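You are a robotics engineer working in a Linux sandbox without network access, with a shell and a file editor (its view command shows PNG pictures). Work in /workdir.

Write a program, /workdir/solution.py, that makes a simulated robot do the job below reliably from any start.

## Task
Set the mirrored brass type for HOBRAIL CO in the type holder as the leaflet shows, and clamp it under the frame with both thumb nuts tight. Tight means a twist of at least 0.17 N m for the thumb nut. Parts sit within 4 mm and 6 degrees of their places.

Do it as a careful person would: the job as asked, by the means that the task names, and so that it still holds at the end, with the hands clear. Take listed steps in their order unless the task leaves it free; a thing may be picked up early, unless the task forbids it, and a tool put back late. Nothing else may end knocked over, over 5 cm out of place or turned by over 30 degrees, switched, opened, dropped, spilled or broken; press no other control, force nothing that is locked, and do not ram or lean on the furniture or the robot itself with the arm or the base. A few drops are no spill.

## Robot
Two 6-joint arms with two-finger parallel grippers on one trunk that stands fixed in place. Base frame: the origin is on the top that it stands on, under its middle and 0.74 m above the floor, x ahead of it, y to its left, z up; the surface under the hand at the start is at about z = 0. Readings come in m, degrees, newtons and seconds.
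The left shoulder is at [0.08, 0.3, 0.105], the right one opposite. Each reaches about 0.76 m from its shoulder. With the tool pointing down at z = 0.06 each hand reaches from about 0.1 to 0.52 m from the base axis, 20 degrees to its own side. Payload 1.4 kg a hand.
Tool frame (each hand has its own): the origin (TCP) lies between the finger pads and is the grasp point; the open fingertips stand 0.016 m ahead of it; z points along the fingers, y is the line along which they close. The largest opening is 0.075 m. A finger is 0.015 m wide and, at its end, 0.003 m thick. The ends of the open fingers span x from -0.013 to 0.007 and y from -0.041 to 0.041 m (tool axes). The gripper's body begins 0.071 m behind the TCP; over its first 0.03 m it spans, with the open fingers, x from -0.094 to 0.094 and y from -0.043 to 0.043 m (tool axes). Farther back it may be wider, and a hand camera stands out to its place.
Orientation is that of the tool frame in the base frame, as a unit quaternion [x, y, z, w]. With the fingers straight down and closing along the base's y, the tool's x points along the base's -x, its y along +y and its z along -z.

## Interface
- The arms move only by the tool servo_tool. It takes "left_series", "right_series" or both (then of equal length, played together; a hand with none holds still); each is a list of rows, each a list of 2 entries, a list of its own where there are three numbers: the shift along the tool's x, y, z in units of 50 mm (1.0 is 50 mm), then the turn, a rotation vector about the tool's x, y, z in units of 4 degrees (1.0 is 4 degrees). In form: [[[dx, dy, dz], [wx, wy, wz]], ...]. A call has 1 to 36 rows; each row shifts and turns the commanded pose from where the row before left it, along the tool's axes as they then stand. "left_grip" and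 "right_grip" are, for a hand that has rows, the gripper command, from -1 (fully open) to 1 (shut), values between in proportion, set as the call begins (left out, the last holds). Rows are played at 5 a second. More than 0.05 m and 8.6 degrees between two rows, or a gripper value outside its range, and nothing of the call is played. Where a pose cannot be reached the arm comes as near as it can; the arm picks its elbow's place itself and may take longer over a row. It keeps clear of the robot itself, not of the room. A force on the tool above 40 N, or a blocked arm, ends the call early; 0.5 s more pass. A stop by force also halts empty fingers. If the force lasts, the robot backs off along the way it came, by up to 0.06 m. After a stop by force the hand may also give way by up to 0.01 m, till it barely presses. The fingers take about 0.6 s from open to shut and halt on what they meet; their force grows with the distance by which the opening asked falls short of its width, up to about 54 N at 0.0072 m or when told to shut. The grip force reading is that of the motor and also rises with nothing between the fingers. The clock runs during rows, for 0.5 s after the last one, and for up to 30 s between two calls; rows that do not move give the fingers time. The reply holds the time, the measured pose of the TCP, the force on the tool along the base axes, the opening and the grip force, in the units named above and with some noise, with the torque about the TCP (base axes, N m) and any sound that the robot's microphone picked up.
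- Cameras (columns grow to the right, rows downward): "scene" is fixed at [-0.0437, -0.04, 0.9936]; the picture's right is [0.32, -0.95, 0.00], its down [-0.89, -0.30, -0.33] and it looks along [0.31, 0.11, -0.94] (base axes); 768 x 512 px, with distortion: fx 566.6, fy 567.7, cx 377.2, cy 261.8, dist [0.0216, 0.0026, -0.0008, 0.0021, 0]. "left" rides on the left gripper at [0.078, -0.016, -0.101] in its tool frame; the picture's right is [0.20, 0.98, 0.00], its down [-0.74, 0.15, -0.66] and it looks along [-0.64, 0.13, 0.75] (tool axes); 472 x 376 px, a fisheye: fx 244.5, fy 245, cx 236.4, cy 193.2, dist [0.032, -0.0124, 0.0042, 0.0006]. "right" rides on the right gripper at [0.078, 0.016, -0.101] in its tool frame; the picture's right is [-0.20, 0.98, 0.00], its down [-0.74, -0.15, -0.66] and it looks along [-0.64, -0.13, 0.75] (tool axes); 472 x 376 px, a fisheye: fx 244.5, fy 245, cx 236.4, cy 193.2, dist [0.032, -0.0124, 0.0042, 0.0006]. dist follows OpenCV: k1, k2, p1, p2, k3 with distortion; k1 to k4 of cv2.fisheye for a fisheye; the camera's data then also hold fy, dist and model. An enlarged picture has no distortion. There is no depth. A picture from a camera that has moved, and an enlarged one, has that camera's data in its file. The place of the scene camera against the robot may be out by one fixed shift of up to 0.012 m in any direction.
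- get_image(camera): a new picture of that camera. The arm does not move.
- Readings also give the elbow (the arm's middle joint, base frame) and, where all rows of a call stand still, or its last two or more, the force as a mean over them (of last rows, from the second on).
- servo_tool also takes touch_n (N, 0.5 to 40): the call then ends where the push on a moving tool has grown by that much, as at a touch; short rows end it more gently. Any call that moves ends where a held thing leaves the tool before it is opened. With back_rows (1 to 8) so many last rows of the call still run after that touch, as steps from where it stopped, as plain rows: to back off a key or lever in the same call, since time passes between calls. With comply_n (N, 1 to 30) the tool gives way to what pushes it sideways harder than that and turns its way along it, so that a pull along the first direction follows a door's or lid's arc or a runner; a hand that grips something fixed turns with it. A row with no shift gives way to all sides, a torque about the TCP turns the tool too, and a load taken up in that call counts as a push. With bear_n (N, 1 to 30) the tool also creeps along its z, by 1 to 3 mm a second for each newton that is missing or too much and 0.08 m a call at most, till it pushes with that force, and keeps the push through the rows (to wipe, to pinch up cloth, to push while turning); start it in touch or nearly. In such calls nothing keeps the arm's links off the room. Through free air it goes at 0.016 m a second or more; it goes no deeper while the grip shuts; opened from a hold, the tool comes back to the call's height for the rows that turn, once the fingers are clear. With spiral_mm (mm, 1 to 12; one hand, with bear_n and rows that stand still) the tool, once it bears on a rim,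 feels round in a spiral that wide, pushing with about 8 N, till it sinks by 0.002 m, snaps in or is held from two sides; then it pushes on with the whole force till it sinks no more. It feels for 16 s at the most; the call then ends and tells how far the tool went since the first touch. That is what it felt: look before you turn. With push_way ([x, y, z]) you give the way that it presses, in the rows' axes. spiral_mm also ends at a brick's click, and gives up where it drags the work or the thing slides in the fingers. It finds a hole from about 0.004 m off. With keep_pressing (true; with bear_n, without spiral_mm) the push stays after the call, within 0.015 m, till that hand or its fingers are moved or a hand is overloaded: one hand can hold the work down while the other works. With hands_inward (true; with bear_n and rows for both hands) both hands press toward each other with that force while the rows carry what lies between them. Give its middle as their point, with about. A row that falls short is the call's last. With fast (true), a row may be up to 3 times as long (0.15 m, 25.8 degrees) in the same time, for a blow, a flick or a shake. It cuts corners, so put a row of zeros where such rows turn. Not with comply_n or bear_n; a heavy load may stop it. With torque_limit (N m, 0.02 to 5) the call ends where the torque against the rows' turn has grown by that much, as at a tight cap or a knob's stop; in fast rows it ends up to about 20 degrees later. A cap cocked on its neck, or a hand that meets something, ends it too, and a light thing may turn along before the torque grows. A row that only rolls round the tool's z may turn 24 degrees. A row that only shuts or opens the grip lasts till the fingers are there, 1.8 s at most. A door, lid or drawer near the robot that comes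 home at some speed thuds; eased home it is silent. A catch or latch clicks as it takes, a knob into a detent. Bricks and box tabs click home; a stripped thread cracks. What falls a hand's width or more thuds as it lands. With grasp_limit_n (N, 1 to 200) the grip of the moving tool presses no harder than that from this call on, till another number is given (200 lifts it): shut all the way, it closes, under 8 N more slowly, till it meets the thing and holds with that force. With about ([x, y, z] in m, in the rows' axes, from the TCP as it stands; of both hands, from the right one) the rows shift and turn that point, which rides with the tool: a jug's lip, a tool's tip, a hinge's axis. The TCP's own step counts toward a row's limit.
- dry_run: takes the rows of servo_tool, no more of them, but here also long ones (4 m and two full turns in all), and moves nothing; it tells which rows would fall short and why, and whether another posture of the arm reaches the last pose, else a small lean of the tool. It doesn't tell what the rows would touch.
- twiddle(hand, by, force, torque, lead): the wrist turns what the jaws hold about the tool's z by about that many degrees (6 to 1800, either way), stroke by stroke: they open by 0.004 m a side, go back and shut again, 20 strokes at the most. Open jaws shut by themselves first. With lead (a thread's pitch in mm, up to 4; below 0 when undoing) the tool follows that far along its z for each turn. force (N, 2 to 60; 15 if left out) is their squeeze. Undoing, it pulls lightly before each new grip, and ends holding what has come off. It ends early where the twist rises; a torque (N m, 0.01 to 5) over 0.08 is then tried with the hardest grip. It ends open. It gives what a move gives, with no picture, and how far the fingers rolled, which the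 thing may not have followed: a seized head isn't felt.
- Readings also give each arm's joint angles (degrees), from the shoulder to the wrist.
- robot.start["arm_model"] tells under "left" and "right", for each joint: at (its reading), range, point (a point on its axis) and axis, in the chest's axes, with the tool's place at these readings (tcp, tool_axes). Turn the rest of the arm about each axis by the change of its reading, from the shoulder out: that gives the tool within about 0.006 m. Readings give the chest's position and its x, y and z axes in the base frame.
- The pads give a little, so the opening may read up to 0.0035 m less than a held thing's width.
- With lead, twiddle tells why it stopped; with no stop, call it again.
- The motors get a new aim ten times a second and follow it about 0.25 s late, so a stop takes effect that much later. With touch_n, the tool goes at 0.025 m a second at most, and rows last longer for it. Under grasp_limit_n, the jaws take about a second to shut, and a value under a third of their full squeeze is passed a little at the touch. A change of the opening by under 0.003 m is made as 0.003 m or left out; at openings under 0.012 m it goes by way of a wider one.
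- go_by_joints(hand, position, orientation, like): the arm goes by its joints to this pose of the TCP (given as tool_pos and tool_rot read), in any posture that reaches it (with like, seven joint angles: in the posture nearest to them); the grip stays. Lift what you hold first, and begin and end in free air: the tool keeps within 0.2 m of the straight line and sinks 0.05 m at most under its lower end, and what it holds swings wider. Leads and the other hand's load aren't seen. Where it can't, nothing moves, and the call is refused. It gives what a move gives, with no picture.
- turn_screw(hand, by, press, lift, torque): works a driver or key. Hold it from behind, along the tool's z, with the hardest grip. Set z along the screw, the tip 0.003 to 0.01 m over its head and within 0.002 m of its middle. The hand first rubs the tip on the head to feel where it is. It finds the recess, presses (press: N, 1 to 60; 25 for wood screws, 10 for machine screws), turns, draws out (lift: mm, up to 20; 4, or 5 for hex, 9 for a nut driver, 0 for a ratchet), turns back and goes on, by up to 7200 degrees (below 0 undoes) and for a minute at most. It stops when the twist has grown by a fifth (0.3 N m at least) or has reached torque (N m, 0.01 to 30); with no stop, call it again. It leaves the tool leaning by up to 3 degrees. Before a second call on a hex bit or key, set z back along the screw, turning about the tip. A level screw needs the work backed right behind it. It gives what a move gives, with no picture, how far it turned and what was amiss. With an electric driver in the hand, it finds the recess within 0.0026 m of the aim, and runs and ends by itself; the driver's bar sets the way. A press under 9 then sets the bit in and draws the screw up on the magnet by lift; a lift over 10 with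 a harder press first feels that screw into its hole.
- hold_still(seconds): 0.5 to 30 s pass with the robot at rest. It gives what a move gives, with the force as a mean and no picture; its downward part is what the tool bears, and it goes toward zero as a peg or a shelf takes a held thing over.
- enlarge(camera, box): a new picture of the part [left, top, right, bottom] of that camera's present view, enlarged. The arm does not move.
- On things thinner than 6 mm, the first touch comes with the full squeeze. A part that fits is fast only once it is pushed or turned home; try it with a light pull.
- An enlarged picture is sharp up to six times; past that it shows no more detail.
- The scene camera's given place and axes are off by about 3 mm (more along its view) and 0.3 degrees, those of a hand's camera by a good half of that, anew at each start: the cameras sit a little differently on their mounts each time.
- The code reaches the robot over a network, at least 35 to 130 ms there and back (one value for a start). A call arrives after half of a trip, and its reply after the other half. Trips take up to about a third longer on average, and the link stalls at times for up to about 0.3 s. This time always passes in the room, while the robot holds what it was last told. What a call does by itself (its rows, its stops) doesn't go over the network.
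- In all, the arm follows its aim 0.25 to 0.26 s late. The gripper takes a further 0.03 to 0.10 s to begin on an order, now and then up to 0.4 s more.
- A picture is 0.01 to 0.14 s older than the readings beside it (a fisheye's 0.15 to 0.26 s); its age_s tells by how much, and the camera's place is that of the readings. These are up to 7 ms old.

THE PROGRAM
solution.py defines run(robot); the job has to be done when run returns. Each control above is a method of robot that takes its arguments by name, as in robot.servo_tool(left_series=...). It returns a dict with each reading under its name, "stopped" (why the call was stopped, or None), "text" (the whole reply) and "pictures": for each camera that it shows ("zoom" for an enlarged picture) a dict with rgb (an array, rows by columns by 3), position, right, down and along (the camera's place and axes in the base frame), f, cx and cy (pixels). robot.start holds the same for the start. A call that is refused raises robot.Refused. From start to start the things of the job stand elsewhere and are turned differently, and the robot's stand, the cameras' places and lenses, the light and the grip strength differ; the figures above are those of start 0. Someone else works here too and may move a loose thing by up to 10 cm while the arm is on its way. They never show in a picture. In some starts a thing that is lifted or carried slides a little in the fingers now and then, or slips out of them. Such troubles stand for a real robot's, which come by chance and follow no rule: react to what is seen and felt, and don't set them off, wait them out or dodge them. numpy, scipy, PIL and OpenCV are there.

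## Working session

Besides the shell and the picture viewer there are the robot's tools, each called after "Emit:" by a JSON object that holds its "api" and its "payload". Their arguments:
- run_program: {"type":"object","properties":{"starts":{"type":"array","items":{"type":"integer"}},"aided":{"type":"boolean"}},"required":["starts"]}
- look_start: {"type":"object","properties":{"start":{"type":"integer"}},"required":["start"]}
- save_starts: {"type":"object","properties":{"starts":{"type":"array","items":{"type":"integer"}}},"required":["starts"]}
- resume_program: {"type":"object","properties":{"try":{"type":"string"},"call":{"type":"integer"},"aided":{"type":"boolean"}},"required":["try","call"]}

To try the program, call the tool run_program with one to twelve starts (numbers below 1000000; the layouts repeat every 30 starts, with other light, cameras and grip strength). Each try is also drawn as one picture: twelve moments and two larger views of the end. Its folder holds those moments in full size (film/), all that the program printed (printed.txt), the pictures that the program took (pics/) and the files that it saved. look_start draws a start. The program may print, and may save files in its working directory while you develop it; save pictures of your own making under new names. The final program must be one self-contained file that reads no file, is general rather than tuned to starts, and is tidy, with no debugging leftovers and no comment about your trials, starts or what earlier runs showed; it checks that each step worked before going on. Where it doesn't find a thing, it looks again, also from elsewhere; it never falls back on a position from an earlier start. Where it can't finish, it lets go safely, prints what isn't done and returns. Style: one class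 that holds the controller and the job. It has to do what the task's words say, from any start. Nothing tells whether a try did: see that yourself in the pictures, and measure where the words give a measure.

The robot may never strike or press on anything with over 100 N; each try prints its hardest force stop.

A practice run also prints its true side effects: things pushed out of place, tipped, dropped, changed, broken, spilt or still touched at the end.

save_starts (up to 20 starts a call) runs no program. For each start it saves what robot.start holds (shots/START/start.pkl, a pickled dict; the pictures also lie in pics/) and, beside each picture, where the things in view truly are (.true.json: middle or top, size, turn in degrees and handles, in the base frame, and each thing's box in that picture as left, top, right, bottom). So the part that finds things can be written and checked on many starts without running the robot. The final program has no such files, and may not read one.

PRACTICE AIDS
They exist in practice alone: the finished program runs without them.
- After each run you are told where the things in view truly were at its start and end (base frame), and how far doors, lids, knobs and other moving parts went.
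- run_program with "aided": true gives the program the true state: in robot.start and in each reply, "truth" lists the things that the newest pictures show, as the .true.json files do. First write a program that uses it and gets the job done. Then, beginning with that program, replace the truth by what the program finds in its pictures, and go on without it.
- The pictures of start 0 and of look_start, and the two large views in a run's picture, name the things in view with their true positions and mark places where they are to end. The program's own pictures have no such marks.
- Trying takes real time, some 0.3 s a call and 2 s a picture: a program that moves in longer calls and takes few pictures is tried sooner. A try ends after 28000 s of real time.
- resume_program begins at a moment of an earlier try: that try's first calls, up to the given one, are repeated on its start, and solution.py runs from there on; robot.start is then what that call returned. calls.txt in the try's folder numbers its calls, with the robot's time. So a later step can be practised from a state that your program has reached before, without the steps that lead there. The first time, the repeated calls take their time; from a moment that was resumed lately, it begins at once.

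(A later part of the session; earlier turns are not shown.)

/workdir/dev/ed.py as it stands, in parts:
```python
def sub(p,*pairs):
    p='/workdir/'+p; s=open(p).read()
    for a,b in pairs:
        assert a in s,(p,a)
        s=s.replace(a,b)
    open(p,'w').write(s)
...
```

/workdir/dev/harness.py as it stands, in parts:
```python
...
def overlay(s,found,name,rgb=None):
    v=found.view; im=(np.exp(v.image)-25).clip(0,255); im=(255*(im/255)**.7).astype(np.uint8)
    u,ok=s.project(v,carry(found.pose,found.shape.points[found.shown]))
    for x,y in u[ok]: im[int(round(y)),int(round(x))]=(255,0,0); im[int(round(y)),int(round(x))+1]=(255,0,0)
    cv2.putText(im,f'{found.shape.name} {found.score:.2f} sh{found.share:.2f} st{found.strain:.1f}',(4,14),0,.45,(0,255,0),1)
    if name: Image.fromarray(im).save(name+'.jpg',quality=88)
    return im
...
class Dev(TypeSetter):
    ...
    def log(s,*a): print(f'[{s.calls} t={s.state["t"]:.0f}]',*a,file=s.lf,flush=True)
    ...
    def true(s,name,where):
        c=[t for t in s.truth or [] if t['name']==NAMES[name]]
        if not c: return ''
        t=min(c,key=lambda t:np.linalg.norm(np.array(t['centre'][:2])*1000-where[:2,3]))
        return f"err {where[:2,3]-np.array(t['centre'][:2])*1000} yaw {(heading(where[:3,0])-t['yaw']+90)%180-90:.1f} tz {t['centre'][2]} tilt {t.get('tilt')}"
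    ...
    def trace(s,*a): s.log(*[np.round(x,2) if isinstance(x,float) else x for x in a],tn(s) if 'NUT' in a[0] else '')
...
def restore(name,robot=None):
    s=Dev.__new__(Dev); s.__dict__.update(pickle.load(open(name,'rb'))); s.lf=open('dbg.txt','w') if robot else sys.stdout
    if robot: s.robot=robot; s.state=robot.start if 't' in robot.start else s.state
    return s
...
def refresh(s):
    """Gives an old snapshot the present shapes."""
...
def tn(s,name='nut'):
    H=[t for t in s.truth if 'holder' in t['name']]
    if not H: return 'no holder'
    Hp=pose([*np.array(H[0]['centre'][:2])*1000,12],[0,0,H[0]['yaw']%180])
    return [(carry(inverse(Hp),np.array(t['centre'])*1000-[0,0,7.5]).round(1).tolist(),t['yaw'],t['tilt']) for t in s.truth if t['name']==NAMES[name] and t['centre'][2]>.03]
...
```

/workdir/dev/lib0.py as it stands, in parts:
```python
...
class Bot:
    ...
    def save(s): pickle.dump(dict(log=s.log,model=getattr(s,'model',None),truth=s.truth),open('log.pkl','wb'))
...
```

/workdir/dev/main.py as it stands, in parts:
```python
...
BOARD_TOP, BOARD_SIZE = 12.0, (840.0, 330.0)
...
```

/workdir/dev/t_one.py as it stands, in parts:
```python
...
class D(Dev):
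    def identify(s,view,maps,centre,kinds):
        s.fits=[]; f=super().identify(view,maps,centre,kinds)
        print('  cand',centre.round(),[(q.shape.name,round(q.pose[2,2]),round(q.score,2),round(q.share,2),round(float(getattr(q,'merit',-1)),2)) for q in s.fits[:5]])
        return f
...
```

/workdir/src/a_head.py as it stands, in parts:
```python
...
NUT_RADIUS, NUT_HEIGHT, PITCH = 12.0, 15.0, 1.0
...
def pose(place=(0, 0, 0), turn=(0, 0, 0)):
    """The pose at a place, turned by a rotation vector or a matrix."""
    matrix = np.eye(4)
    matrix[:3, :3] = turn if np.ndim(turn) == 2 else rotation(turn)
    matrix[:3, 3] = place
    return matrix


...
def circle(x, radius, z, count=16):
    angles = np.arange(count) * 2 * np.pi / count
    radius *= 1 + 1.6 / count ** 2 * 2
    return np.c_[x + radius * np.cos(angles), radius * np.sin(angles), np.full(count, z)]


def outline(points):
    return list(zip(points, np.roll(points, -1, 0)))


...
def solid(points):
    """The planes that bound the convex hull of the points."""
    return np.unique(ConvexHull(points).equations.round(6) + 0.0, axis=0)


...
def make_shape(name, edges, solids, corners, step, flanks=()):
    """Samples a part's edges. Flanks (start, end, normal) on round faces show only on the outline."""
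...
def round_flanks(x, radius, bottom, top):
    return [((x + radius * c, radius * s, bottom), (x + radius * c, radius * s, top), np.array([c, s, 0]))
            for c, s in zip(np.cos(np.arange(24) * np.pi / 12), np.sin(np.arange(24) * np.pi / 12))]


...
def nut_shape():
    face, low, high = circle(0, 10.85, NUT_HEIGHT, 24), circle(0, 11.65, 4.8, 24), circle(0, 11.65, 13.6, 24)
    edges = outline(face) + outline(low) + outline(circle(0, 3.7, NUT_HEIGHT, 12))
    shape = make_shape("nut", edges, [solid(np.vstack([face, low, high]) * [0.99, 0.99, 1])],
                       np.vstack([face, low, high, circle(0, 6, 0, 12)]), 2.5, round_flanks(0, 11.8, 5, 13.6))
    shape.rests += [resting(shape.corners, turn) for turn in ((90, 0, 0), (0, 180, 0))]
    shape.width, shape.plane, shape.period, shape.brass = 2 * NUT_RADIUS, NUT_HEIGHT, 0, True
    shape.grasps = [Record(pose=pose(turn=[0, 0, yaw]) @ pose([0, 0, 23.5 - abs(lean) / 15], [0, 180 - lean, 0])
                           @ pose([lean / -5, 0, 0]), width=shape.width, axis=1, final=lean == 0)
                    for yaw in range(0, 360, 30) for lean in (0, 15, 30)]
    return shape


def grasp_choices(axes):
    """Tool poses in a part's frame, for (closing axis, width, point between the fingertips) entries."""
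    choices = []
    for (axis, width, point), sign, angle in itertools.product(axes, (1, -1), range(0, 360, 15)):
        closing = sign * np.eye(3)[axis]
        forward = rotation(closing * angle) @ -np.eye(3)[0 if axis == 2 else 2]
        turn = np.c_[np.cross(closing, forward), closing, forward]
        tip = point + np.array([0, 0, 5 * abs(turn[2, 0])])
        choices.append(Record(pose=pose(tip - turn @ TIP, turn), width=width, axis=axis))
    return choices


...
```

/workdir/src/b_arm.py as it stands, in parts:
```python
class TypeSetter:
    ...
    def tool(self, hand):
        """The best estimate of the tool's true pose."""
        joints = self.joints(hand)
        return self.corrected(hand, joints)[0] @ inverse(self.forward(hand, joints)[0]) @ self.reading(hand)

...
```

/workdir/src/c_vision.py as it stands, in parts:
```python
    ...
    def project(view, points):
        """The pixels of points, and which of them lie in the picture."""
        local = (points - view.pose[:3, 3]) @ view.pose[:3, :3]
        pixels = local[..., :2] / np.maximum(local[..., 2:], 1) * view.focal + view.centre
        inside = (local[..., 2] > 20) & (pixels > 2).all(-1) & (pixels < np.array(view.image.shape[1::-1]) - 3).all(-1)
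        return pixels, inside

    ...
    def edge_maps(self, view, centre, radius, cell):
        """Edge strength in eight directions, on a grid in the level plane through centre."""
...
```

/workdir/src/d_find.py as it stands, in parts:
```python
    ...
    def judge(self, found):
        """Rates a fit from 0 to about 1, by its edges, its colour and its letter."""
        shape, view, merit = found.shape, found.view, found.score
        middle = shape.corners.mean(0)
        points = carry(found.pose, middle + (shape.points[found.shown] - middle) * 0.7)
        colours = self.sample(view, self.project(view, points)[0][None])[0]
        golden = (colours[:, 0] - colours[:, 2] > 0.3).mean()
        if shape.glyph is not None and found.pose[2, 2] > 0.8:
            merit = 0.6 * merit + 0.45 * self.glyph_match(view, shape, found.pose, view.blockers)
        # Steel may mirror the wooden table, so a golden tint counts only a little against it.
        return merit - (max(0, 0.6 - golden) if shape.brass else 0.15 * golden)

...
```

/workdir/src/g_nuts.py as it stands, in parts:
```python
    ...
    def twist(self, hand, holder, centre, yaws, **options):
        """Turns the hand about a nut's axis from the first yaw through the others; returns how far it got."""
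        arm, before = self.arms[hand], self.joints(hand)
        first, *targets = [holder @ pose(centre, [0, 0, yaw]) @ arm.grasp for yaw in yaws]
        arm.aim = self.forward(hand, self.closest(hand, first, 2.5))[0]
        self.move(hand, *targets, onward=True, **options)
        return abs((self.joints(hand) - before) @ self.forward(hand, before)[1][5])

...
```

```bash
cd /workdir; cat src/g_nuts.py src/h_run.py; cat dev/harness.py dev/full.py dev/build.sh; sed -n 859,920p runs/025_start12/dbg.txt | cut -c1-200
```

```text
    # ---- The nuts ----

    def swing(self, hand, centre):
        """The widest run of falling yaws of a nut at centre through which the hand can turn it."""
        runs, last = [], None
        for yaw in np.arange(720, 0, -7.5):
            target = self.holder.pose @ pose(centre, [0, 0, yaw]) @ self.arms[hand].grasp
            joints = self.solve(hand, target) if self.feasible(hand, target, 40, 8) else None
            if joints is not None:
                if last is None or abs(joints - last).max() > 40:
                    runs.append([])
                runs[-1].append(yaw)
            last = joints
        return max(runs, key=len, default=[])

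    def twist(self, hand, holder, centre, yaws, **options):
        """Turns the hand about a nut's axis from the first yaw through the others; returns how far it got."""
        arm, before = self.arms[hand], self.joints(hand)
        first, *targets = [holder @ pose(centre, [0, 0, yaw]) @ arm.grasp for yaw in yaws]
        arm.aim = self.forward(hand, self.closest(hand, first, 2.5))[0]
        self.move(hand, *targets, onward=True, **options)
        return abs((self.joints(hand) - before) @ self.forward(hand, before)[1][5])

    def start_nut(self, hand, nut, x):
        """Sets the held nut on a stud and gives it a first turn; tells whether it then holds against a light pull."""
        yaws = self.swing(hand, [x, 0, STUD_TOP])
        for attempt in range(5 if len(yaws) > 6 else 0):
            centre = np.r_[self.random.normal([x, 0], 0.8 * (attempt > 1)), STUD_TOP + 4]
            goal = pose(centre, [0, 0, yaws[0]])
            if not self.approach(hand, pose([0, 0, 20]) @ goal, 40):
                return False
            holder = self.align(hand, pose([0, 0, 8]) @ goal, [2, 2, 3, 1, 1, 8])
            holder = holder if holder is None else self.align(hand, goal, [0.7, 0.7, 1.3, 1, 1, 8], 7)
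            if holder is None:
                return False
            self.play(hand, [STILL] * 8, bear_n=3)
            nut.turned = self.twist(hand, holder, centre, yaws, bear_n=3)
            before = self.tool(hand)[2, 3]
            self.shift(hand, [0, 0, 10], step=3)
            self.trace("NUT start", nut.turned, self.tool(hand)[2, 3] - before)
            if self.tool(hand)[2, 3] - before < 2.5 and self.opening(hand) > 6:
                self.shift(hand, [0, 0, -7], step=3)
                return True
        return False

    def tighten(self, hand, nut, x):
        """Runs a started nut down stroke by stroke, then twists it until it has twice withstood the torque."""
        arm, snug, held, torque = self.arms[hand], False, 0, 0.28
        arm.load, arm.grasp = None, nut.shape.grasps[0].pose
        for _ in range(45):
            nut.seat = pose([x, 0, max(FRAME_TOP, STUD_TOP - 0.5 - nut.turned / 360 * PITCH)])
            centre = nut.seat[:3, 3] + [0, 0, 1]
            self.grip(hand, nut.shape.width + 16)
            yaws = self.swing(hand, centre)
            if not yaws:
                return False
            here = int(np.argmin(abs(wrapped(np.array(yaws) - heading(self.held_in(hand, self.holder.pose)[:3, 0])))))
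            first = min(here, len(yaws) // 3) if snug else 0
            self.move(hand, *[self.holder.pose @ pose(centre, [0, 0, yaw]) @ arm.grasp for yaw in yaws[first:here + 1][::-1]])
            holder = self.align(hand, pose(centre, [0, 0, yaws[first]]), [2, 2, 1.6, 2, 2, 10])
            if holder is None:
                return False
            if snug:
                reply = self.call("twiddle", hand=hand, by=60, force=60, torque=torque)
                held = held + 1 if "torque" in (reply["stopped"] or "") else 0
                self.trace("NUT twiddle", torque, held, [l for l in reply["text"].split("\n") if "rolled" in l or "strokes" in l])
                if held == 2:
                    return True
                torque = max(0.21, torque - 0.02 * (held == 0))
                continue
            self.grip(hand, 0, grasp_limit_n=40)
            if abs(self.opening(hand) + 1 - nut.shape.width) < 2.5:
                nut.turned += self.twist(hand, holder, centre, yaws[first:], torque_limit=0.12)
                snug = nut.turned > (1700 if self.state["stopped"] else 2600)
                self.trace("NUT stroke", nut.turned, snug)
        return False

    # ---- The job ----

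    def prepare(self):
        """Finds the board, the holder and the frame, calibrates both arms on them and finds the small parts."""
        if not self.find_board():
            return False
        self.walls = self.surroundings()
        if not self.find_long(self.holder) or not self.find_long(self.frame):
            return False
        self.frame_home = self.frame.pose
        self.rests = [carry(self.frame.pose, box_corners((x - 12, -37, -self.frame.raised), (x + 12, 37, 0.1))) for x in (-80, 80)]
        for hand in HANDS:
            self.make_way(hand)
            self.travel(hand, pointing_down([280, 250 * self.arms[hand].side, 120], 0), 120)
            self.calibrate_mount(hand)
            self.grip(hand, 30)
            self.calibrate_arm(hand)
        self.search(*self.loose())
        self.draw_holder()
        return True

    def draw_holder(self):
        """Moves the holder a little way out if it stands too close to an arm's base to work in."""
        holder, obstacles = self.holder, self.obstacles(self.holder) + [solid(rest) for rest in self.rests]
        rim = np.vstack([np.linspace(*edge, 25) for edge in outline(rectangle(*HOLDER_SIZE[:2], 5))])

        def cramp(where):
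            points = carry(where, [[x, 0, 0] for x in np.linspace(-STUD_X, STUD_X, 9)])
            return max(0, 165 - min(np.linalg.norm((points - arm.points[0])[:, :2], axis=1).min() for arm in self.arms.values()))

        if cramp(holder.pose) < 15:
            return
        steps = [np.array([x, y, 0, 0, 0, yaw]) for x in range(0, 36, 5) for y in range(-30, 31, 10) for yaw in range(-18, 19, 3)]
        steps = [step for step in steps if np.hypot(*step[:2]) <= 35 and clearance(carry(nudged(holder.pose, step), rim), obstacles) > 14]
        steps.sort(key=lambda step: cramp(nudged(holder.pose, step)) + 0.1 * np.linalg.norm(step))
        here = self.holds(holder, holder.pose)
        for goal in [nudged(holder.pose, step) for step in steps[:10]]:
            there = self.holds(holder, goal)
            shared = [key for key in here if key in there]
            if shared and cramp(goal) < cramp(holder.pose) - 10:
                hand, number = min(shared, key=lambda key: here[key] + there[key])
                self.make_way(hand)
                if self.pick(hand, holder, holder.shape.grasps[number]) or self.arms[hand].load is holder:
                    self.put_down(hand, goal)
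                else:
                    self.release(hand, holder.shape.width + 5)
                return

    def choose(self, part, place):
        """Of like loose parts, lets this one be the one that lies nearest to a place."""
        twins = [other for other in self.loose() if other.shape is part.shape]
        poses = sorted((other.pose for other in twins), key=lambda where: np.inf if where is None else np.linalg.norm(where[:3, 3] - place))
        for other, where in zip(twins, poses):
            other.pose = where

    def add_block(self, block):
        self.choose(block, carry(self.holder.pose, [self.line_end()[0] - 100, 0, 0]))
        for attempt in range(4):
            hand = self.fetch(block, self.in_slot(self.line_end()[0] + block.shape.width / 2 + 2, 0, SLOT_FLOOR + 4))
            if hand is None:
                return False
            if self.set_block(hand, block, attempt) or (self.opening(hand) > 6 and self.set_block(hand, block, attempt + 1)):
                self.move(hand, pose([0, 0, 40]) @ self.tool(hand), **{hand + "_grip": -1})
                self.measure_line(hand)
                return True
            self.give_up(hand, block)
        return False

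    def add_frame(self):
        for _ in range(3):
            hand = self.fetch(self.frame, pose([0, 0, HOLDER_SIZE[2] + 4]))
            if hand is None:
                return False
            if self.set_frame(hand):
                return True
            self.give_up(hand, self.frame)
        return False

    def add_nut(self, nut, x):
        self.choose(nut, carry(self.holder.pose, [3 * x, 0, 0]))
        for _ in range(3):
            hand = self.fetch(nut, pose([x, 0, STUD_TOP]))
            if hand is None:
                return False
            if self.start_nut(hand, nut, x):
                tight = self.tighten(hand, nut, x)
                self.release(hand, nut.shape.width + 6)
                return tight
            self.give_up(hand, nut)
        return False

    def work(self):
        """Does the steps in their order; returns the names of those that are not done."""
        steps = [("finding the holder and the frame", self.prepare, ())]
        steps += [(f"block {block.shape.name.replace('_', 'spacer')}", self.add_block, (block,)) for block in self.blocks]
        steps += [("frame", self.add_frame, ())]
        steps += [(f"{side} nut", self.add_nut, (nut, x)) for side, nut, x in zip(("right", "left"), self.nuts, (-STUD_X, STUD_X))]
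        for number, (_, step, arguments) in enumerate(steps):
            if not step(*arguments):
                return [name for name, _, _ in steps[number:]]
        return []

    def withdraw(self):
        """Puts down whatever is held and takes both hands clear."""
        for hand, arm in self.arms.items():
            if arm.load is not None:
                self.give_up(hand, arm.load)
        for hand in sorted(HANDS, key=lambda hand: abs(self.tool(hand)[1, 3])):
            self.park(hand)


def run(robot):
    setter = TypeSetter(robot)
    undone = setter.work()
    setter.withdraw()
    print("Not done: " + ", ".join(undone) if undone else "The type is set and clamped.")
import sys,time,pickle,os; sys.path.insert(0,'/workdir/dev')
from main import *
import main
from PIL import Image
np.set_printoptions(precision=2,suppress=True,linewidth=170)
def overlay(s,found,name,rgb=None):
    v=found.view; im=(np.exp(v.image)-25).clip(0,255); im=(255*(im/255)**.7).astype(np.uint8)
    u,ok=s.project(v,carry(found.pose,found.shape.points[found.shown]))
    for x,y in u[ok]: im[int(round(y)),int(round(x))]=(255,0,0); im[int(round(y)),int(round(x))+1]=(255,0,0)
    cv2.putText(im,f'{found.shape.name} {found.score:.2f} sh{found.share:.2f} st{found.strain:.1f}',(4,14),0,.45,(0,255,0),1)
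    if name: Image.fromarray(im).save(name+'.jpg',quality=88)
    return im
NAMES={**{c:f'letter {c.lower()} block' for c in 'HOBRAILC'},'_':'spacer block','nut':'thumb nut','holder':'type holder','frame':'clamp frame','board':'type board'}
class Dev(TypeSetter):
    def __init__(s,robot):
        s.truth=s.truth0=robot.start.get('truth'); s.n=0; s.calls=0; s.lf=open('dbg.txt','w'); s.t0=time.time()
        super().__init__(robot)
    def log(s,*a): print(f'[{s.calls} t={s.state["t"]:.0f}]',*a,file=s.lf,flush=True)
    def call(s,name,**k):
        r=super().call(name,**k); s.calls+=1
        if r.get('stopped'): s.log('STOP',name,r['stopped'][:200])
        if 'out of reach' in r.get('text',''): s.log('REACH',[l for l in r['text'].split('\n') if 'out of reach' in l][0][-110:])
        if r.get('truth'): s.truth=r['truth']
        s.last=r
        return r
    def true(s,name,where):
        c=[t for t in s.truth or [] if t['name']==NAMES[name]]
        if not c: return ''
        t=min(c,key=lambda t:np.linalg.norm(np.array(t['centre'][:2])*1000-where[:2,3]))
        return f"err {where[:2,3]-np.array(t['centre'][:2])*1000} yaw {(heading(where[:3,0])-t['yaw']+90)%180-90:.1f} tz {t['centre'][2]} tilt {t.get('tilt')}"
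    def show(s,tag,f):
        s.n+=1
        if f is None: s.log(s.n,tag,None); return
        overlay(s,f,f'v{s.n:03d}')
        v=f.view; pickle.dump(dict(png=cv2.imencode('.jpg',(np.exp(v.image)-24.5).clip(0,255).astype(np.uint8),[1,97])[1],view={k:x for k,x in vars(v).items() if k not in('image','device')},fit={k:x for k,x in vars(f).items() if k!='view'},truth=s.truth,tag=tag,state={k:x for k,x in s.state.items() if k not in('truth','text','pictures','arm_model')}),open(f'v{s.n:03d}.pkl','wb'))
        s.log(s.n,tag,f.view.camera,f.shape.name,f'sc {f.score:.2f} sh {f.share:.2f} st {f.strain:.1f}',difference(f.pose,f.guess).round(1),s.true(f.shape.name,f.pose) if f.shape.name in NAMES else '')
    def locate(s,view,part,*a,**k):
        f=super().locate(view,part,*a,**k); s.show('locate',f); return f
    def check_load(s,hand):
        s.keep=True; ok=super().check_load(hand); s.keep=False
        g=inverse(s.arms[hand].grasp); s.log('   load',ok,'w',round(s.opening(hand),1),'F',s.state[hand+'_finger_force'],'in tool',g[:3,3],turn_of(g@inverse(pose(turn=np.round(g[:3,:3])))) if abs(g[2,2])>.9 else '')
        return ok
    keep=False
    def trace(s,*a): s.log(*[np.round(x,2) if isinstance(x,float) else x for x in a],tn(s) if 'NUT' in a[0] else '')
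    def true_rel(s,name,where):
        H=[t for t in s.truth or [] if 'holder' in t['name']]; c=[t for t in s.truth or [] if t['name']==NAMES[name]]
        if not H or not c: return ''
        t=min(c,key=lambda t:np.linalg.norm(np.array(t['centre'][:2])*1000-where[:2,3]))
        Hp=pose([*np.array(H[0]['centre'][:2])*1000,12],[0,0,H[0]['yaw']%180]); p=carry(inverse(Hp),np.array(t['centre'])*1000)
        return f"TRUE {p-[0,0,t['size'][2]*0+{'_':11.6,'nut':7.5,'frame':4}.get(name,12.5)]} tilt {t.get('tilt')}"
    def note(s,h,H,tag):
        if H is None: s.log('  ',tag,'no holder'); return
        B=s.held_in(h,H); t=turn_of(B@pose(turn=[0,0,180*(B[0,0]<0)]))
        s.log('  ',tag,'at',B[:3,3].round(1),t.round(1),'F',s.state[h+'_force'],s.true_rel(s.arms[h].load.shape.name,H@B))
    def see_holder(s,h,*a,**k):
        s.keep=True; r=super().see_holder(h,*a,**k); s.keep=False
        if s.arms[h].load is not None: s.note(h,r and r.pose,'')
        return r
    def fit(s,*a,**k):
        f=super().fit(*a,**k); s.nfit=getattr(s,'nfit',0)+1
        if s.keep: s.show('fit',f)
        return f
    def best_fit(s,*a,**k):
        keep,s.keep,s.nfit=s.keep,False,0; f=super().best_fit(*a,**k); s.keep=keep
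        if keep: s.show(f'fit x{s.nfit}',f)
        return f
    def plan(s,part,seat):
        t=time.time(); r=super().plan(part,seat)
        s.log('PLAN',part.shape.name,part.pose[:3,3].round(),r and (r.hand,r.grasp.axis,r.grasp.pose[:3,2].round(2),r.stop if r.stop is None else (r.stop[:3,3].round(),r.stop[2,:3].round(1))),f'{time.time()-t:.1f}s'); return r
    def search(s,*parts):
        t=time.time(); s.log('SEARCH',[p.shape.name for p in parts]); r=super().search(*parts)
        s.log('SEARCHED',r,f'{time.time()-t:.0f}s',[(p.shape.name,None if p.pose is None else (*p.pose[:2,3].round().astype(int).tolist(),round(p.pose[2,2]))) for p in s.loose()]); return r
    def spot(s,view,*a):
        s.nv=getattr(s,'nv',0)+1
        if view is not None and s.nv<90: s.snapshot(f'spot{s.nv:02d}.pkl',sv=Record(**{**vars(view),'image':view.image.astype(np.float16)}),sa=a)
        r=super().spot(view,*a)
        if r: s.log('  spot',s.nv,view.camera,[(f.shape.name,f.pose[:2,3].round().astype(int).tolist(),round(f.pose[2,2]),round(float(f.merit),2)) for f in r])
        return r
    def give_up(s,h,part):
        s.log('GIVEUP',h,part.shape.name,'w',round(s.opening(h),1)); return super().give_up(h,part)
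    def set_block(s,h,b,a):
        r=super().set_block(h,b,a); s.log('SET',b.shape.name,h,r); return r
    def measure_line(s,h):
        r=super().measure_line(h); x=-87.2; o=[]
        for b in s.blocks:
            w=b.shape.width
            if any(b is q for q in r):
                t=s.true_rel(b.shape.name,s.holder.pose@b.seat)
                o.append(f'{b.shape.name} {b.seat[0,3]-x-w/2:.1f},{b.seat[1,3]:.1f}'+(f'({float(t[6:].split()[0].rstrip("]"))-x-w/2:.1f})' if t and t[6]!=' ' else f'({float(t[6:].split()[0])-x-w/2:.1f})' if t else ''))
            x+=w
        s.log('LINE',' '.join(o)); return r
    def calibrate_mount(s,h):
        s.keep=True; r=super().calibrate_mount(h); s.keep=False; s.log('mount',h,r,s.arms[h].mount_error); return r
    def add_block(s,b):
        s.snapshot(f'snap{s.calls}.pkl'); return super().add_block(b)
    def add_frame(s):
        s.snapshot(f'snap{s.calls}.pkl'); r=super().add_frame(); s.log('FRAME',r); return r
    def add_nut(s,*a):
        s.snapshot(f'snap{s.calls}.pkl'); r=super().add_nut(*a); s.log('NUT',r,tn(s)); return r
    def draw_holder(s):
        s.snapshot(f'snap{s.calls}.pkl'); a=s.holder.pose; super().draw_holder(); s.log('DRAW',difference(s.holder.pose,a))
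    def inspect(s,c):
        s.log('  inspect',c.round()); return super().inspect(c)
    def find_long(s,p):
        r=super().find_long(p); s.log('LONG',p.shape.name,r,r and p.pose[:3,3].round()); return r
    def snapshot(s,name,**k):
        d={a:b for a,b in s.__dict__.items() if a not in('robot','lf','last')}; d['state']={a:b for a,b in s.state.items() if a!='pictures'}; d.update(k); pickle.dump(d,open(name,'wb'))
def restore(name,robot=None):
    s=Dev.__new__(Dev); s.__dict__.update(pickle.load(open(name,'rb'))); s.lf=open('dbg.txt','w') if robot else sys.stdout
    if robot: s.robot=robot; s.state=robot.start if 't' in robot.start else s.state
    return s
def from_truth(s):
    off=s.holder.pose[:2,3]-np.array([t for t in s.truth if 'holder' in t['name']][0]['centre'][:2])*1000
    pool=list(s.truth0)
    for p in s.blocks+s.nuts:
        c=[t for t in pool if t['name']==NAMES[p.shape.name]]
        if c: pool.remove(c[0]); p.pose=pose([*(np.array(c[0]['centre'][:2])*1000+off),12],[0,0,c[0]['yaw']])
def refresh(s):
    """Gives an old snapshot the present shapes."""
    s.shapes={l:block_shape(l) for l in WIDTHS}; s.shapes.update(nut=nut_shape(),holder=holder_shape(),frame=frame_shape())
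    for p in s.parts:
        p.shape=s.shapes[p.shape.name]
        for k,v in vars(s.make_part('nut')).items():
            if not hasattr(p,k): setattr(p,k,v)
    for a in s.arms.values(): a.holder_seen=getattr(a,'holder_seen',None)
    s.walls=s.surroundings()
    return s
def tn(s,name='nut'):
    H=[t for t in s.truth if 'holder' in t['name']]
    if not H: return 'no holder'
    Hp=pose([*np.array(H[0]['centre'][:2])*1000,12],[0,0,H[0]['yaw']%180])
    return [(carry(inverse(Hp),np.array(t['centre'])*1000-[0,0,7.5]).round(1).tolist(),t['yaw'],t['tilt']) for t in s.truth if t['name']==NAMES[name] and t['centre'][2]>.03]
def brief(s,h):
    t=s.last.get('text','').split('\n')
    return [l[:400] for l in t if not any(l.startswith(k) for k in('left_','right_','chest','t:'))],s.state[h+'_force'],s.state[h+'_wrist_torque'],s.joints(h),s.opening(h)
import sys; sys.path.insert(0,'/workdir/dev')
from harness import *
def run(robot):
    s=Dev(robot); t=time.time()
    undone=s.work(); s.withdraw(); s.log('END',undone,f'{time.time()-t:.0f}s'); print(undone)
#!/bin/bash
cd /workdir; cat src/[a-z]_*.py > dev/main.py
[1010 t=1468] NUT True [([-114.0, 0.0, 29.5], 30.0, 0)]
[1010 t=1468] PLAN nut [471. 308.  27.] None 23.7s
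[1010 t=1468] SEARCH ['nut']
[1022 t=1499]   spot 89 scene [('nut', [472, 302], 1, 0.73)]
[1022 t=1499]   inspect [472. 302.  25.]
[1027 t=1517]   spot 94 left [('nut', [521, 328], 0, 0.73), ('nut', [468, 307], -1, 0.81)]
[1027 t=1517] SEARCHED True 17s [('nut', (468, 307, -1))]
[1027 t=1517] PLAN nut [468. 307.  27.] None 24.2s
[1027 t=1517] SEARCH ['nut']
[1040 t=1555]   spot 101 scene [('nut', [472, 302], 1, 0.71)]
[1040 t=1555]   inspect [472. 302.  25.]
[1045 t=1572]   spot 106 left [('nut', [468, 308], -1, 0.82)]
[1045 t=1572] SEARCHED True 20s [('nut', (468, 308, -1))]
[1045 t=1572] PLAN nut [468. 308.  27.] None 25.0s
[1045 t=1572] SEARCH ['nut']
[1058 t=1611]   spot 113 scene [('nut', [475, 305], 1, 0.7)]
[1058 t=1611]   inspect [475. 305.  22.]
[1063 t=1628]   spot 118 left [('nut', [468, 307], -1, 0.88)]
[1063 t=1628] SEARCHED True 19s [('nut', (468, 307, -1))]
[1063 t=1628] PLAN nut [468. 307.  27.] None 24.9s
[1063 t=1628] SEARCH ['nut']
[1076 t=1666]   spot 125 scene [('nut', [475, 305], 1, 0.68)]
[1076 t=1666]   inspect [475. 305.  22.]
[1081 t=1683]   spot 130 left [('nut', [468, 307], -1, 0.8)]
[1081 t=1683] SEARCHED True 19s [('nut', (468, 307, -1))]
[1081 t=1683] PLAN nut [468. 307.  27.] None 27.4s
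[1081 t=1683] SEARCH ['nut']
[1094 t=1725]   spot 137 scene [('nut', [472, 302], 1, 0.72)]
[1094 t=1725]   inspect [472. 302.  25.]
[1099 t=1742]   spot 142 left [('nut', [468, 307], -1, 0.83)]
[1099 t=1742] SEARCHED True 19s [('nut', (468, 307, -1))]
[1099 t=1742] PLAN nut [468. 307.  27.] None 25.5s
[1099 t=1742] SEARCH ['nut']
[1112 t=1781]   spot 149 scene [('nut', [472, 302], 1, 0.74)]
[1112 t=1781]   inspect [472. 302.  25.]
[1117 t=1798]   spot 154 left [('nut', [468, 307], -1, 0.82)]
[1117 t=1798] SEARCHED True 19s [('nut', (468, 307, -1))]
[1117 t=1798] PLAN nut [468. 307.  27.] None 23.8s
[1117 t=1798] SEARCH ['nut']
[1130 t=1836]   spot 161 scene [('nut', [475, 305], 1, 0.7)]
[1130 t=1836]   inspect [475. 305.  22.]
[1135 t=1853]   spot 166 left [('nut', [468, 308], -1, 0.83)]
[1135 t=1853] SEARCHED True 18s [('nut', (468, 308, -1))]
[1135 t=1853] PLAN nut [468. 308.  27.] None 24.2s
[1135 t=1853] SEARCH ['nut']
[1148 t=1891]   spot 173 scene [('nut', [472, 302], 1, 0.75)]
[1148 t=1891]   inspect [472. 302.  25.]
[1153 t=1908]   spot 178 left [('nut', [468, 307], -1, 0.83)]
[1153 t=1908] SEARCHED True 19s [('nut', (468, 307, -1))]
[1153 t=1908] PLAN nut [468. 307.  27.] None 24.7s
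[1153 t=1908] SEARCH ['nut']
[1166 t=1946]   spot 185 scene [('nut', [472, 301], 1, 0.72)]
[1166 t=1946]   inspect [472. 301.  25.]
[1171 t=1964]   spot 190 left [('nut', [468, 307], -1, 0.82)]
[1171 t=1964] SEARCHED True 20s [('nut', (468, 307, -1))]
[1171 t=1964] PLAN nut [468. 307.  27.] None 30.5s
[1171 t=1964] NUT False [([-114.0, 0.0, 29.5], 30.0, 0)]
[1172 t=1999] END ['left nut'] 1424s
```

```bash
cd /workdir; ls shots | tr '\n' ' '; ls shots/12 shots/12/pics; python3 - <<'E'
import json,glob
for s in range(20):
    fs=glob.glob(f'shots/{s}/**/*scene*.true.json',recursive=True)
    if not fs: print(s,'none'); continue
    d=json.load(open(fs[0]))
    if isinstance(d,dict): d=d.get('things',d)
    out=[]
    for t in d:
        if 'nut' in t['name'] or (t.get('tilt') or 0)>3 : out.append((t['name'][:9],[round(x*1000) for x in (t.get('centre') or t.get('top'))],t.get('tilt')))
    print(s,out)
print(d[0])
E
grep -n "nut" runs/025_start12/dbg.txt | head -12 | cut -c1-420
```

```text
0 1 10 11 12 13 14 15 16 17 18 19 2 3 4 5 6 7 8 9 shots/12:
pics
start.pkl

shots/12/pics:
000_left.json
000_left.png
000_left.true.json
000_right.json
000_right.png
000_right.true.json
000_scene.json
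000_scene.png
000_scene.true.json
0 [('thumb nut', [431, 177, 20], 0), ('thumb nut', [333, -109, 20], 0)]
1 [('thumb nut', [439, 197, 20], 0), ('thumb nut', [412, -79, 20], 0)]
2 [('thumb nut', [249, 177, 20], 0), ('thumb nut', [397, -53, 20], 0)]
3 [('thumb nut', [427, -150, 20], 0), ('thumb nut', [424, -69, 20], 0)]
4 [('thumb nut', [478, 182, 20], 0), ('thumb nut', [442, 4, 20], 0)]
5 [('thumb nut', [443, 233, 20], 0), ('thumb nut', [450, -154, 20], 0)]
6 [('thumb nut', [453, 209, 20], 0), ('thumb nut', [480, -28, 20], 0)]
7 [('thumb nut', [433, 96, 20], 0), ('thumb nut', [461, -25, 20], 0)]
8 [('thumb nut', [399, 163, 20], 0), ('thumb nut', [418, 42, 20], 0)]
9 [('thumb nut', [371, 267, 20], 0), ('thumb nut', [469, 21, 20], 0)]
10 [('thumb nut', [450, 147, 20], 0), ('thumb nut', [446, 215, 20], 0)]
11 [('thumb nut', [478, 181, 20], 0), ('thumb nut', [330, -51, 20], 0)]
12 [('thumb nut', [464, 294, 20], 0), ('thumb nut', [423, -71, 20], 0)]
13 [('thumb nut', [434, 227, 20], 0), ('thumb nut', [464, 73, 20], 0)]
14 [('spacer bl', [144, 273, 7], 90), ('thumb nut', [365, 265, 20], 0), ('thumb nut', [473, 48, 20], 0)]
15 [('thumb nut', [455, 167, 20], 0), ('thumb nut', [393, -27, 20], 0)]
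16 [('thumb nut', [418, 179, 20], 0), ('thumb nut', [417, 52, 20], 0)]
17 [('letter a ', [151, 267, 11], 96), ('thumb nut', [491, 147, 20], 0), ('thumb nut', [346, -99, 20], 0)]
18 [('thumb nut', [406, 246, 20], 0), ('thumb nut', [436, 93, 20], 0)]
19 [('thumb nut', [460, 302, 20], 0), ('thumb nut', [321, -72, 20], 0)]
{'name': 'type holder', 'centre': [0.22, 0.002, 0.03], 'size': [0.261, 0.056, 0.036], 'yaw': 109.0, 'tilt': 0, 'foot_top_z': [0.012, 0.048], 'box': [288, 279, 457, 363]}
27:[43 t=83] SEARCH ['H', 'O', 'B', 'R', 'A', 'I', 'L', '_', 'C', 'O', 'nut', 'nut']
31:[55 t=92]   spot 7 scene [('R', [442, 347], 1, 0.84), ('nut', [472, 302], 1, 0.75)]
37:[61 t=111]   spot 13 right [('L', [450, -13], 1, 0.96), ('nut', [433, -61], 1, 0.73)]
43:[69 t=137]   spot 18 left [('nut', [471, 308], -1, 0.77)]
62:[105 t=213] SEARCHED True 82s [('H', (206, -154, 1)), ('O', (486, 137, 1)), ('B', (491, -177, 1)), ('R', (439, 350, 1)), ('A', (263, 340, 1)), ('I', (501, 81, 1)), ('L', (450, -13, 1)), ('_', (188, 349, 1)), ('C', (208, -211, 1)), ('O', (279, 483, 1)), ('nut', (433, -61, 1)), ('nut', (471, 308, -1))]
500:[603 t=854] SEARCHED True 18s [('L', (482, 69, 1)), ('_', (188, 349, 1)), ('C', (208, -211, 1)), ('O', (279, 483, 1)), ('nut', (433, -61, 1)), ('nut', (471, 308, -1))]
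783:[897 t=1191] PLAN nut [433. -61.  12.] ('right', 1, array([ 0.,  0., -1.]), None) 3.4s
784:[901 t=1209] 417 locate right nut sc 0.81 sh 1.00 st 2.8 [-1.8  4.   3.6  0.5  0.1  0. ] err [ 8.17 14.23] yaw -23.7 tz 0.02 tilt 0
785:[903 t=1211] 418 locate right nut sc 0.85 sh 1.00 st 1.3 [ 0.1  0.3  1.4  0.4  0.  -0.3] err [ 8.36 14.21] yaw -24.1 tz 0.02 tilt 0
786:[905 t=1212] 419 locate right nut sc 0.79 sh 1.00 st 0.9 [ 0.4 -0.   0.9  0.3  0.1  0.1] err [ 8.75 14.09] yaw -24.0 tz 0.02 tilt 0
787:[909 t=1217] 420 fit right nut sc 0.87 sh 0.83 st 2.7 [-0.1 -0.3  3.9  0.2  0.2 -0. ] err [ 8.23 13.18] yaw -23.6 tz 0.06 tilt 1
788:[909 t=1217] 421 fit right nut sc 0.88 sh 0.83 st 1.2 [-0.2  0.1  4.3  0.4  0.3 -0. ] err [ 8.13 13.49] yaw -23.6 tz 0.06 tilt 1
```

```bash
cd /workdir; cat dev/t_one.py; cat > dev/t_nut.py <<'E'
import sys; sys.path.insert(0,'/workdir/dev')
from harness import *
s=refresh(restore('runs/025_start12/spot18.pkl'))
v=s.sv; v.image=v.image.astype(np.float32)
centre,radius,_=s.sa
maps=s.edge_maps(v,np.r_[centre[:2],BOARD_TOP+22],radius+45,1.0)
ims=[]
for rest in (0,2):
    f=s.identify(v,maps,[np.array([471,308,12.])],[(s.shapes['nut'],rest)])
    print(rest,f and (f.score,f.merit,f.share,f.strain,f.pose[:3,3]))
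    raw=(np.exp(v.image)-25).clip(0,255).astype(np.uint8)
    im=overlay(s,f,None); u=s.project(v,f.pose[None,:3,3])[0][0].astype(int)
    cr=lambda im: cv2.resize(im[max(0,u[1]-50):u[1]+50,max(0,u[0]-50):u[0]+50],None,fx=3,fy=3,interpolation=cv2.INTER_CUBIC)
    if rest==0: ims.append(cv2.resize(cr(raw),(300,300)))
    ims.append(cv2.resize(cr(im),(300,300)))
Image.fromarray(np.hstack(ims)).save('dev/o.png')
E
python3 dev/t_nut.py
```

```text
from harness import *
run=sys.argv[1]
class D(Dev):
    def identify(s,view,maps,centre,kinds):
        s.fits=[]; f=super().identify(view,maps,centre,kinds)
        print('  cand',centre.round(),[(q.shape.name,round(q.pose[2,2]),round(q.score,2),round(q.share,2),round(float(getattr(q,'merit',-1)),2)) for q in s.fits[:5]])
        return f
    def fit(s,*a,**k):
        f=TypeSetter.fit(s,*a,**k)
        if f: s.fits.append(f)
        return f
    def snapshot(s,*a,**k): pass
for k in map(int,sys.argv[2:]):
    s=restore(f'runs/{run}/spot{k:02d}.pkl'); s.__class__=D; v=s.sv; v.image=v.image.astype(np.float32)
    print(k,v.camera,s.sa[0].round(),s.board[:3,3].round(),s.scene.errors)
    s.spot(v,*s.sa)
0 (np.float64(0.7218133244931338), np.float64(0.7218133244931338), np.float64(1.0), np.float64(1.3962580638940887), array([471.5 , 307.79,  14.1 ]))
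2 (np.float64(0.7754434492400669), np.float64(0.7754434492400669), np.float64(1.0), np.float64(3.7213680559557605), array([471.15, 307.69,  32.27]))
```

View /workdir/dev/o.png

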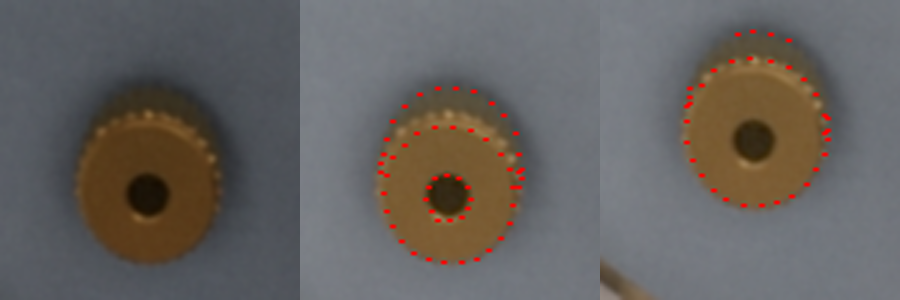

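```bash
cd /workdir; cat dev/ed.py; python3 - <<'E'
import sys; sys.path.insert(0,'dev')
from ed import *
sub('src/a_head.py',
('''    edges = outline(face) + outline(low) + outline(circle(0, 3.7, NUT_HEIGHT, 12))
    shape = make_shape("nut", edges, [solid(np.vstack([face, low, high]) * [0.99, 0.99, 1])],
                       np.vstack([face, low, high, circle(0, 6, 0, 12)]), 2.5, round_flanks(0, 11.8, 5, 13.6))
''','''    collar = circle(0, 6, 0, 16)
    edges = [edge for loop in (face, low, collar, circle(0, 3.7, NUT_HEIGHT, 12), circle(0, 3.7, 0, 12)) for edge in outline(loop)]
    solids = [solid(np.vstack(loops) * [0.99, 0.99, 1]) for loops in ((face, low, high), (collar, collar + [0, 0, 5]))]
    shape = make_shape("nut", edges, solids, np.vstack([face, low, high, collar]), 2.5, round_flanks(0, 11.8, 5, 13.6))
'''),
('width=width, axis=axis))','width=width, axis=axis, final=False))'))
sub('src/g_nuts.py',
('''            self.trace("NUT start", nut.turned, self.tool(hand)[2, 3] - before)\n''',''),
('''                self.trace("NUT twiddle", torque, held, [l for l in reply["text"].split("\\n") if "rolled" in l or "strokes" in l])\n''',''),
('''                self.trace("NUT stroke", nut.turned, snug)\n''',''))
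sub('dev/harness.py',
('''        if r.get('truth'): s.truth=r['truth']\n''','''        if r.get('truth'): s.truth=r['truth']
        if name=='twiddle': s.log('NUT twiddle',k['torque'],[l for l in r['text'].split('\\n') if 'rolled' in l or 'strokes' in l],tn(s))\n'''),
('''    def trace(s,*a): s.log(*[np.round(x,2) if isinstance(x,float) else x for x in a],tn(s) if 'NUT' in a[0] else '')\n''',
'''    def twist(s,*a,**k):
        r=super().twist(*a,**k); s.log('  twist',round(r),k,tn(s)); return r
    def start_nut(s,*a):
        r=super().start_nut(*a); s.log('NUT start',r,tn(s)); return r\n'''))
E
dev/build.sh; python3 dev/t_nut.py
```

```text
def sub(p,*pairs):
    p='/workdir/'+p; s=open(p).read()
    for a,b in pairs:
        assert a in s,(p,a)
        s=s.replace(a,b)
    open(p,'w').write(s)
def method(p,name,new):
    """replace a whole method/function by name"""
    import re
    p='/workdir/'+p; s=open(p).read()
    m=re.search(r'^((    )?(@staticmethod\n    )?def '+name+r'\()',s,re.M); assert m,name
    ind='    ' if m.group(2) else ''
    e=re.search(r'\n\n+(?='+ind+r'(def |@|# ----|class ))',s[m.end():])
    end=m.end()+e.start() if e else len(s.rstrip('\n'))
    s=s[:m.start()]+new.strip('\n')+s[end:] if new.strip() else s[:m.start()]+s[end:].lstrip('\n')
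    open(p,'w').write(s)
0 (np.float64(0.7218133244931338), np.float64(0.7218133244931338), np.float64(1.0), np.float64(1.3962580638940887), array([471.5 , 307.79,  14.1 ]))
2 (np.float64(0.4117116636734378), np.float64(0.4117116636734378), np.float64(1.0), np.float64(2.795517277390509), array([471.45, 307.83,  30.96]))
```

```bash
cd /workdir; python3 - <<'E'
import sys; sys.path.insert(0,'dev')
from ed import *
sub('src/d_find.py',
('''        shape, view, merit = found.shape, found.view, found.score
''','''        shape, view = found.shape, found.view
        merit = found.score + 0.08 * (shape.name == "nut")
'''))
E
dev/build.sh; cp dev/full.py solution.py; df -h /workdir | tail -1; du -sh runs
```

```text
/dev/vda        252G  4.5G   77G   6% /
3.0G	runs
```

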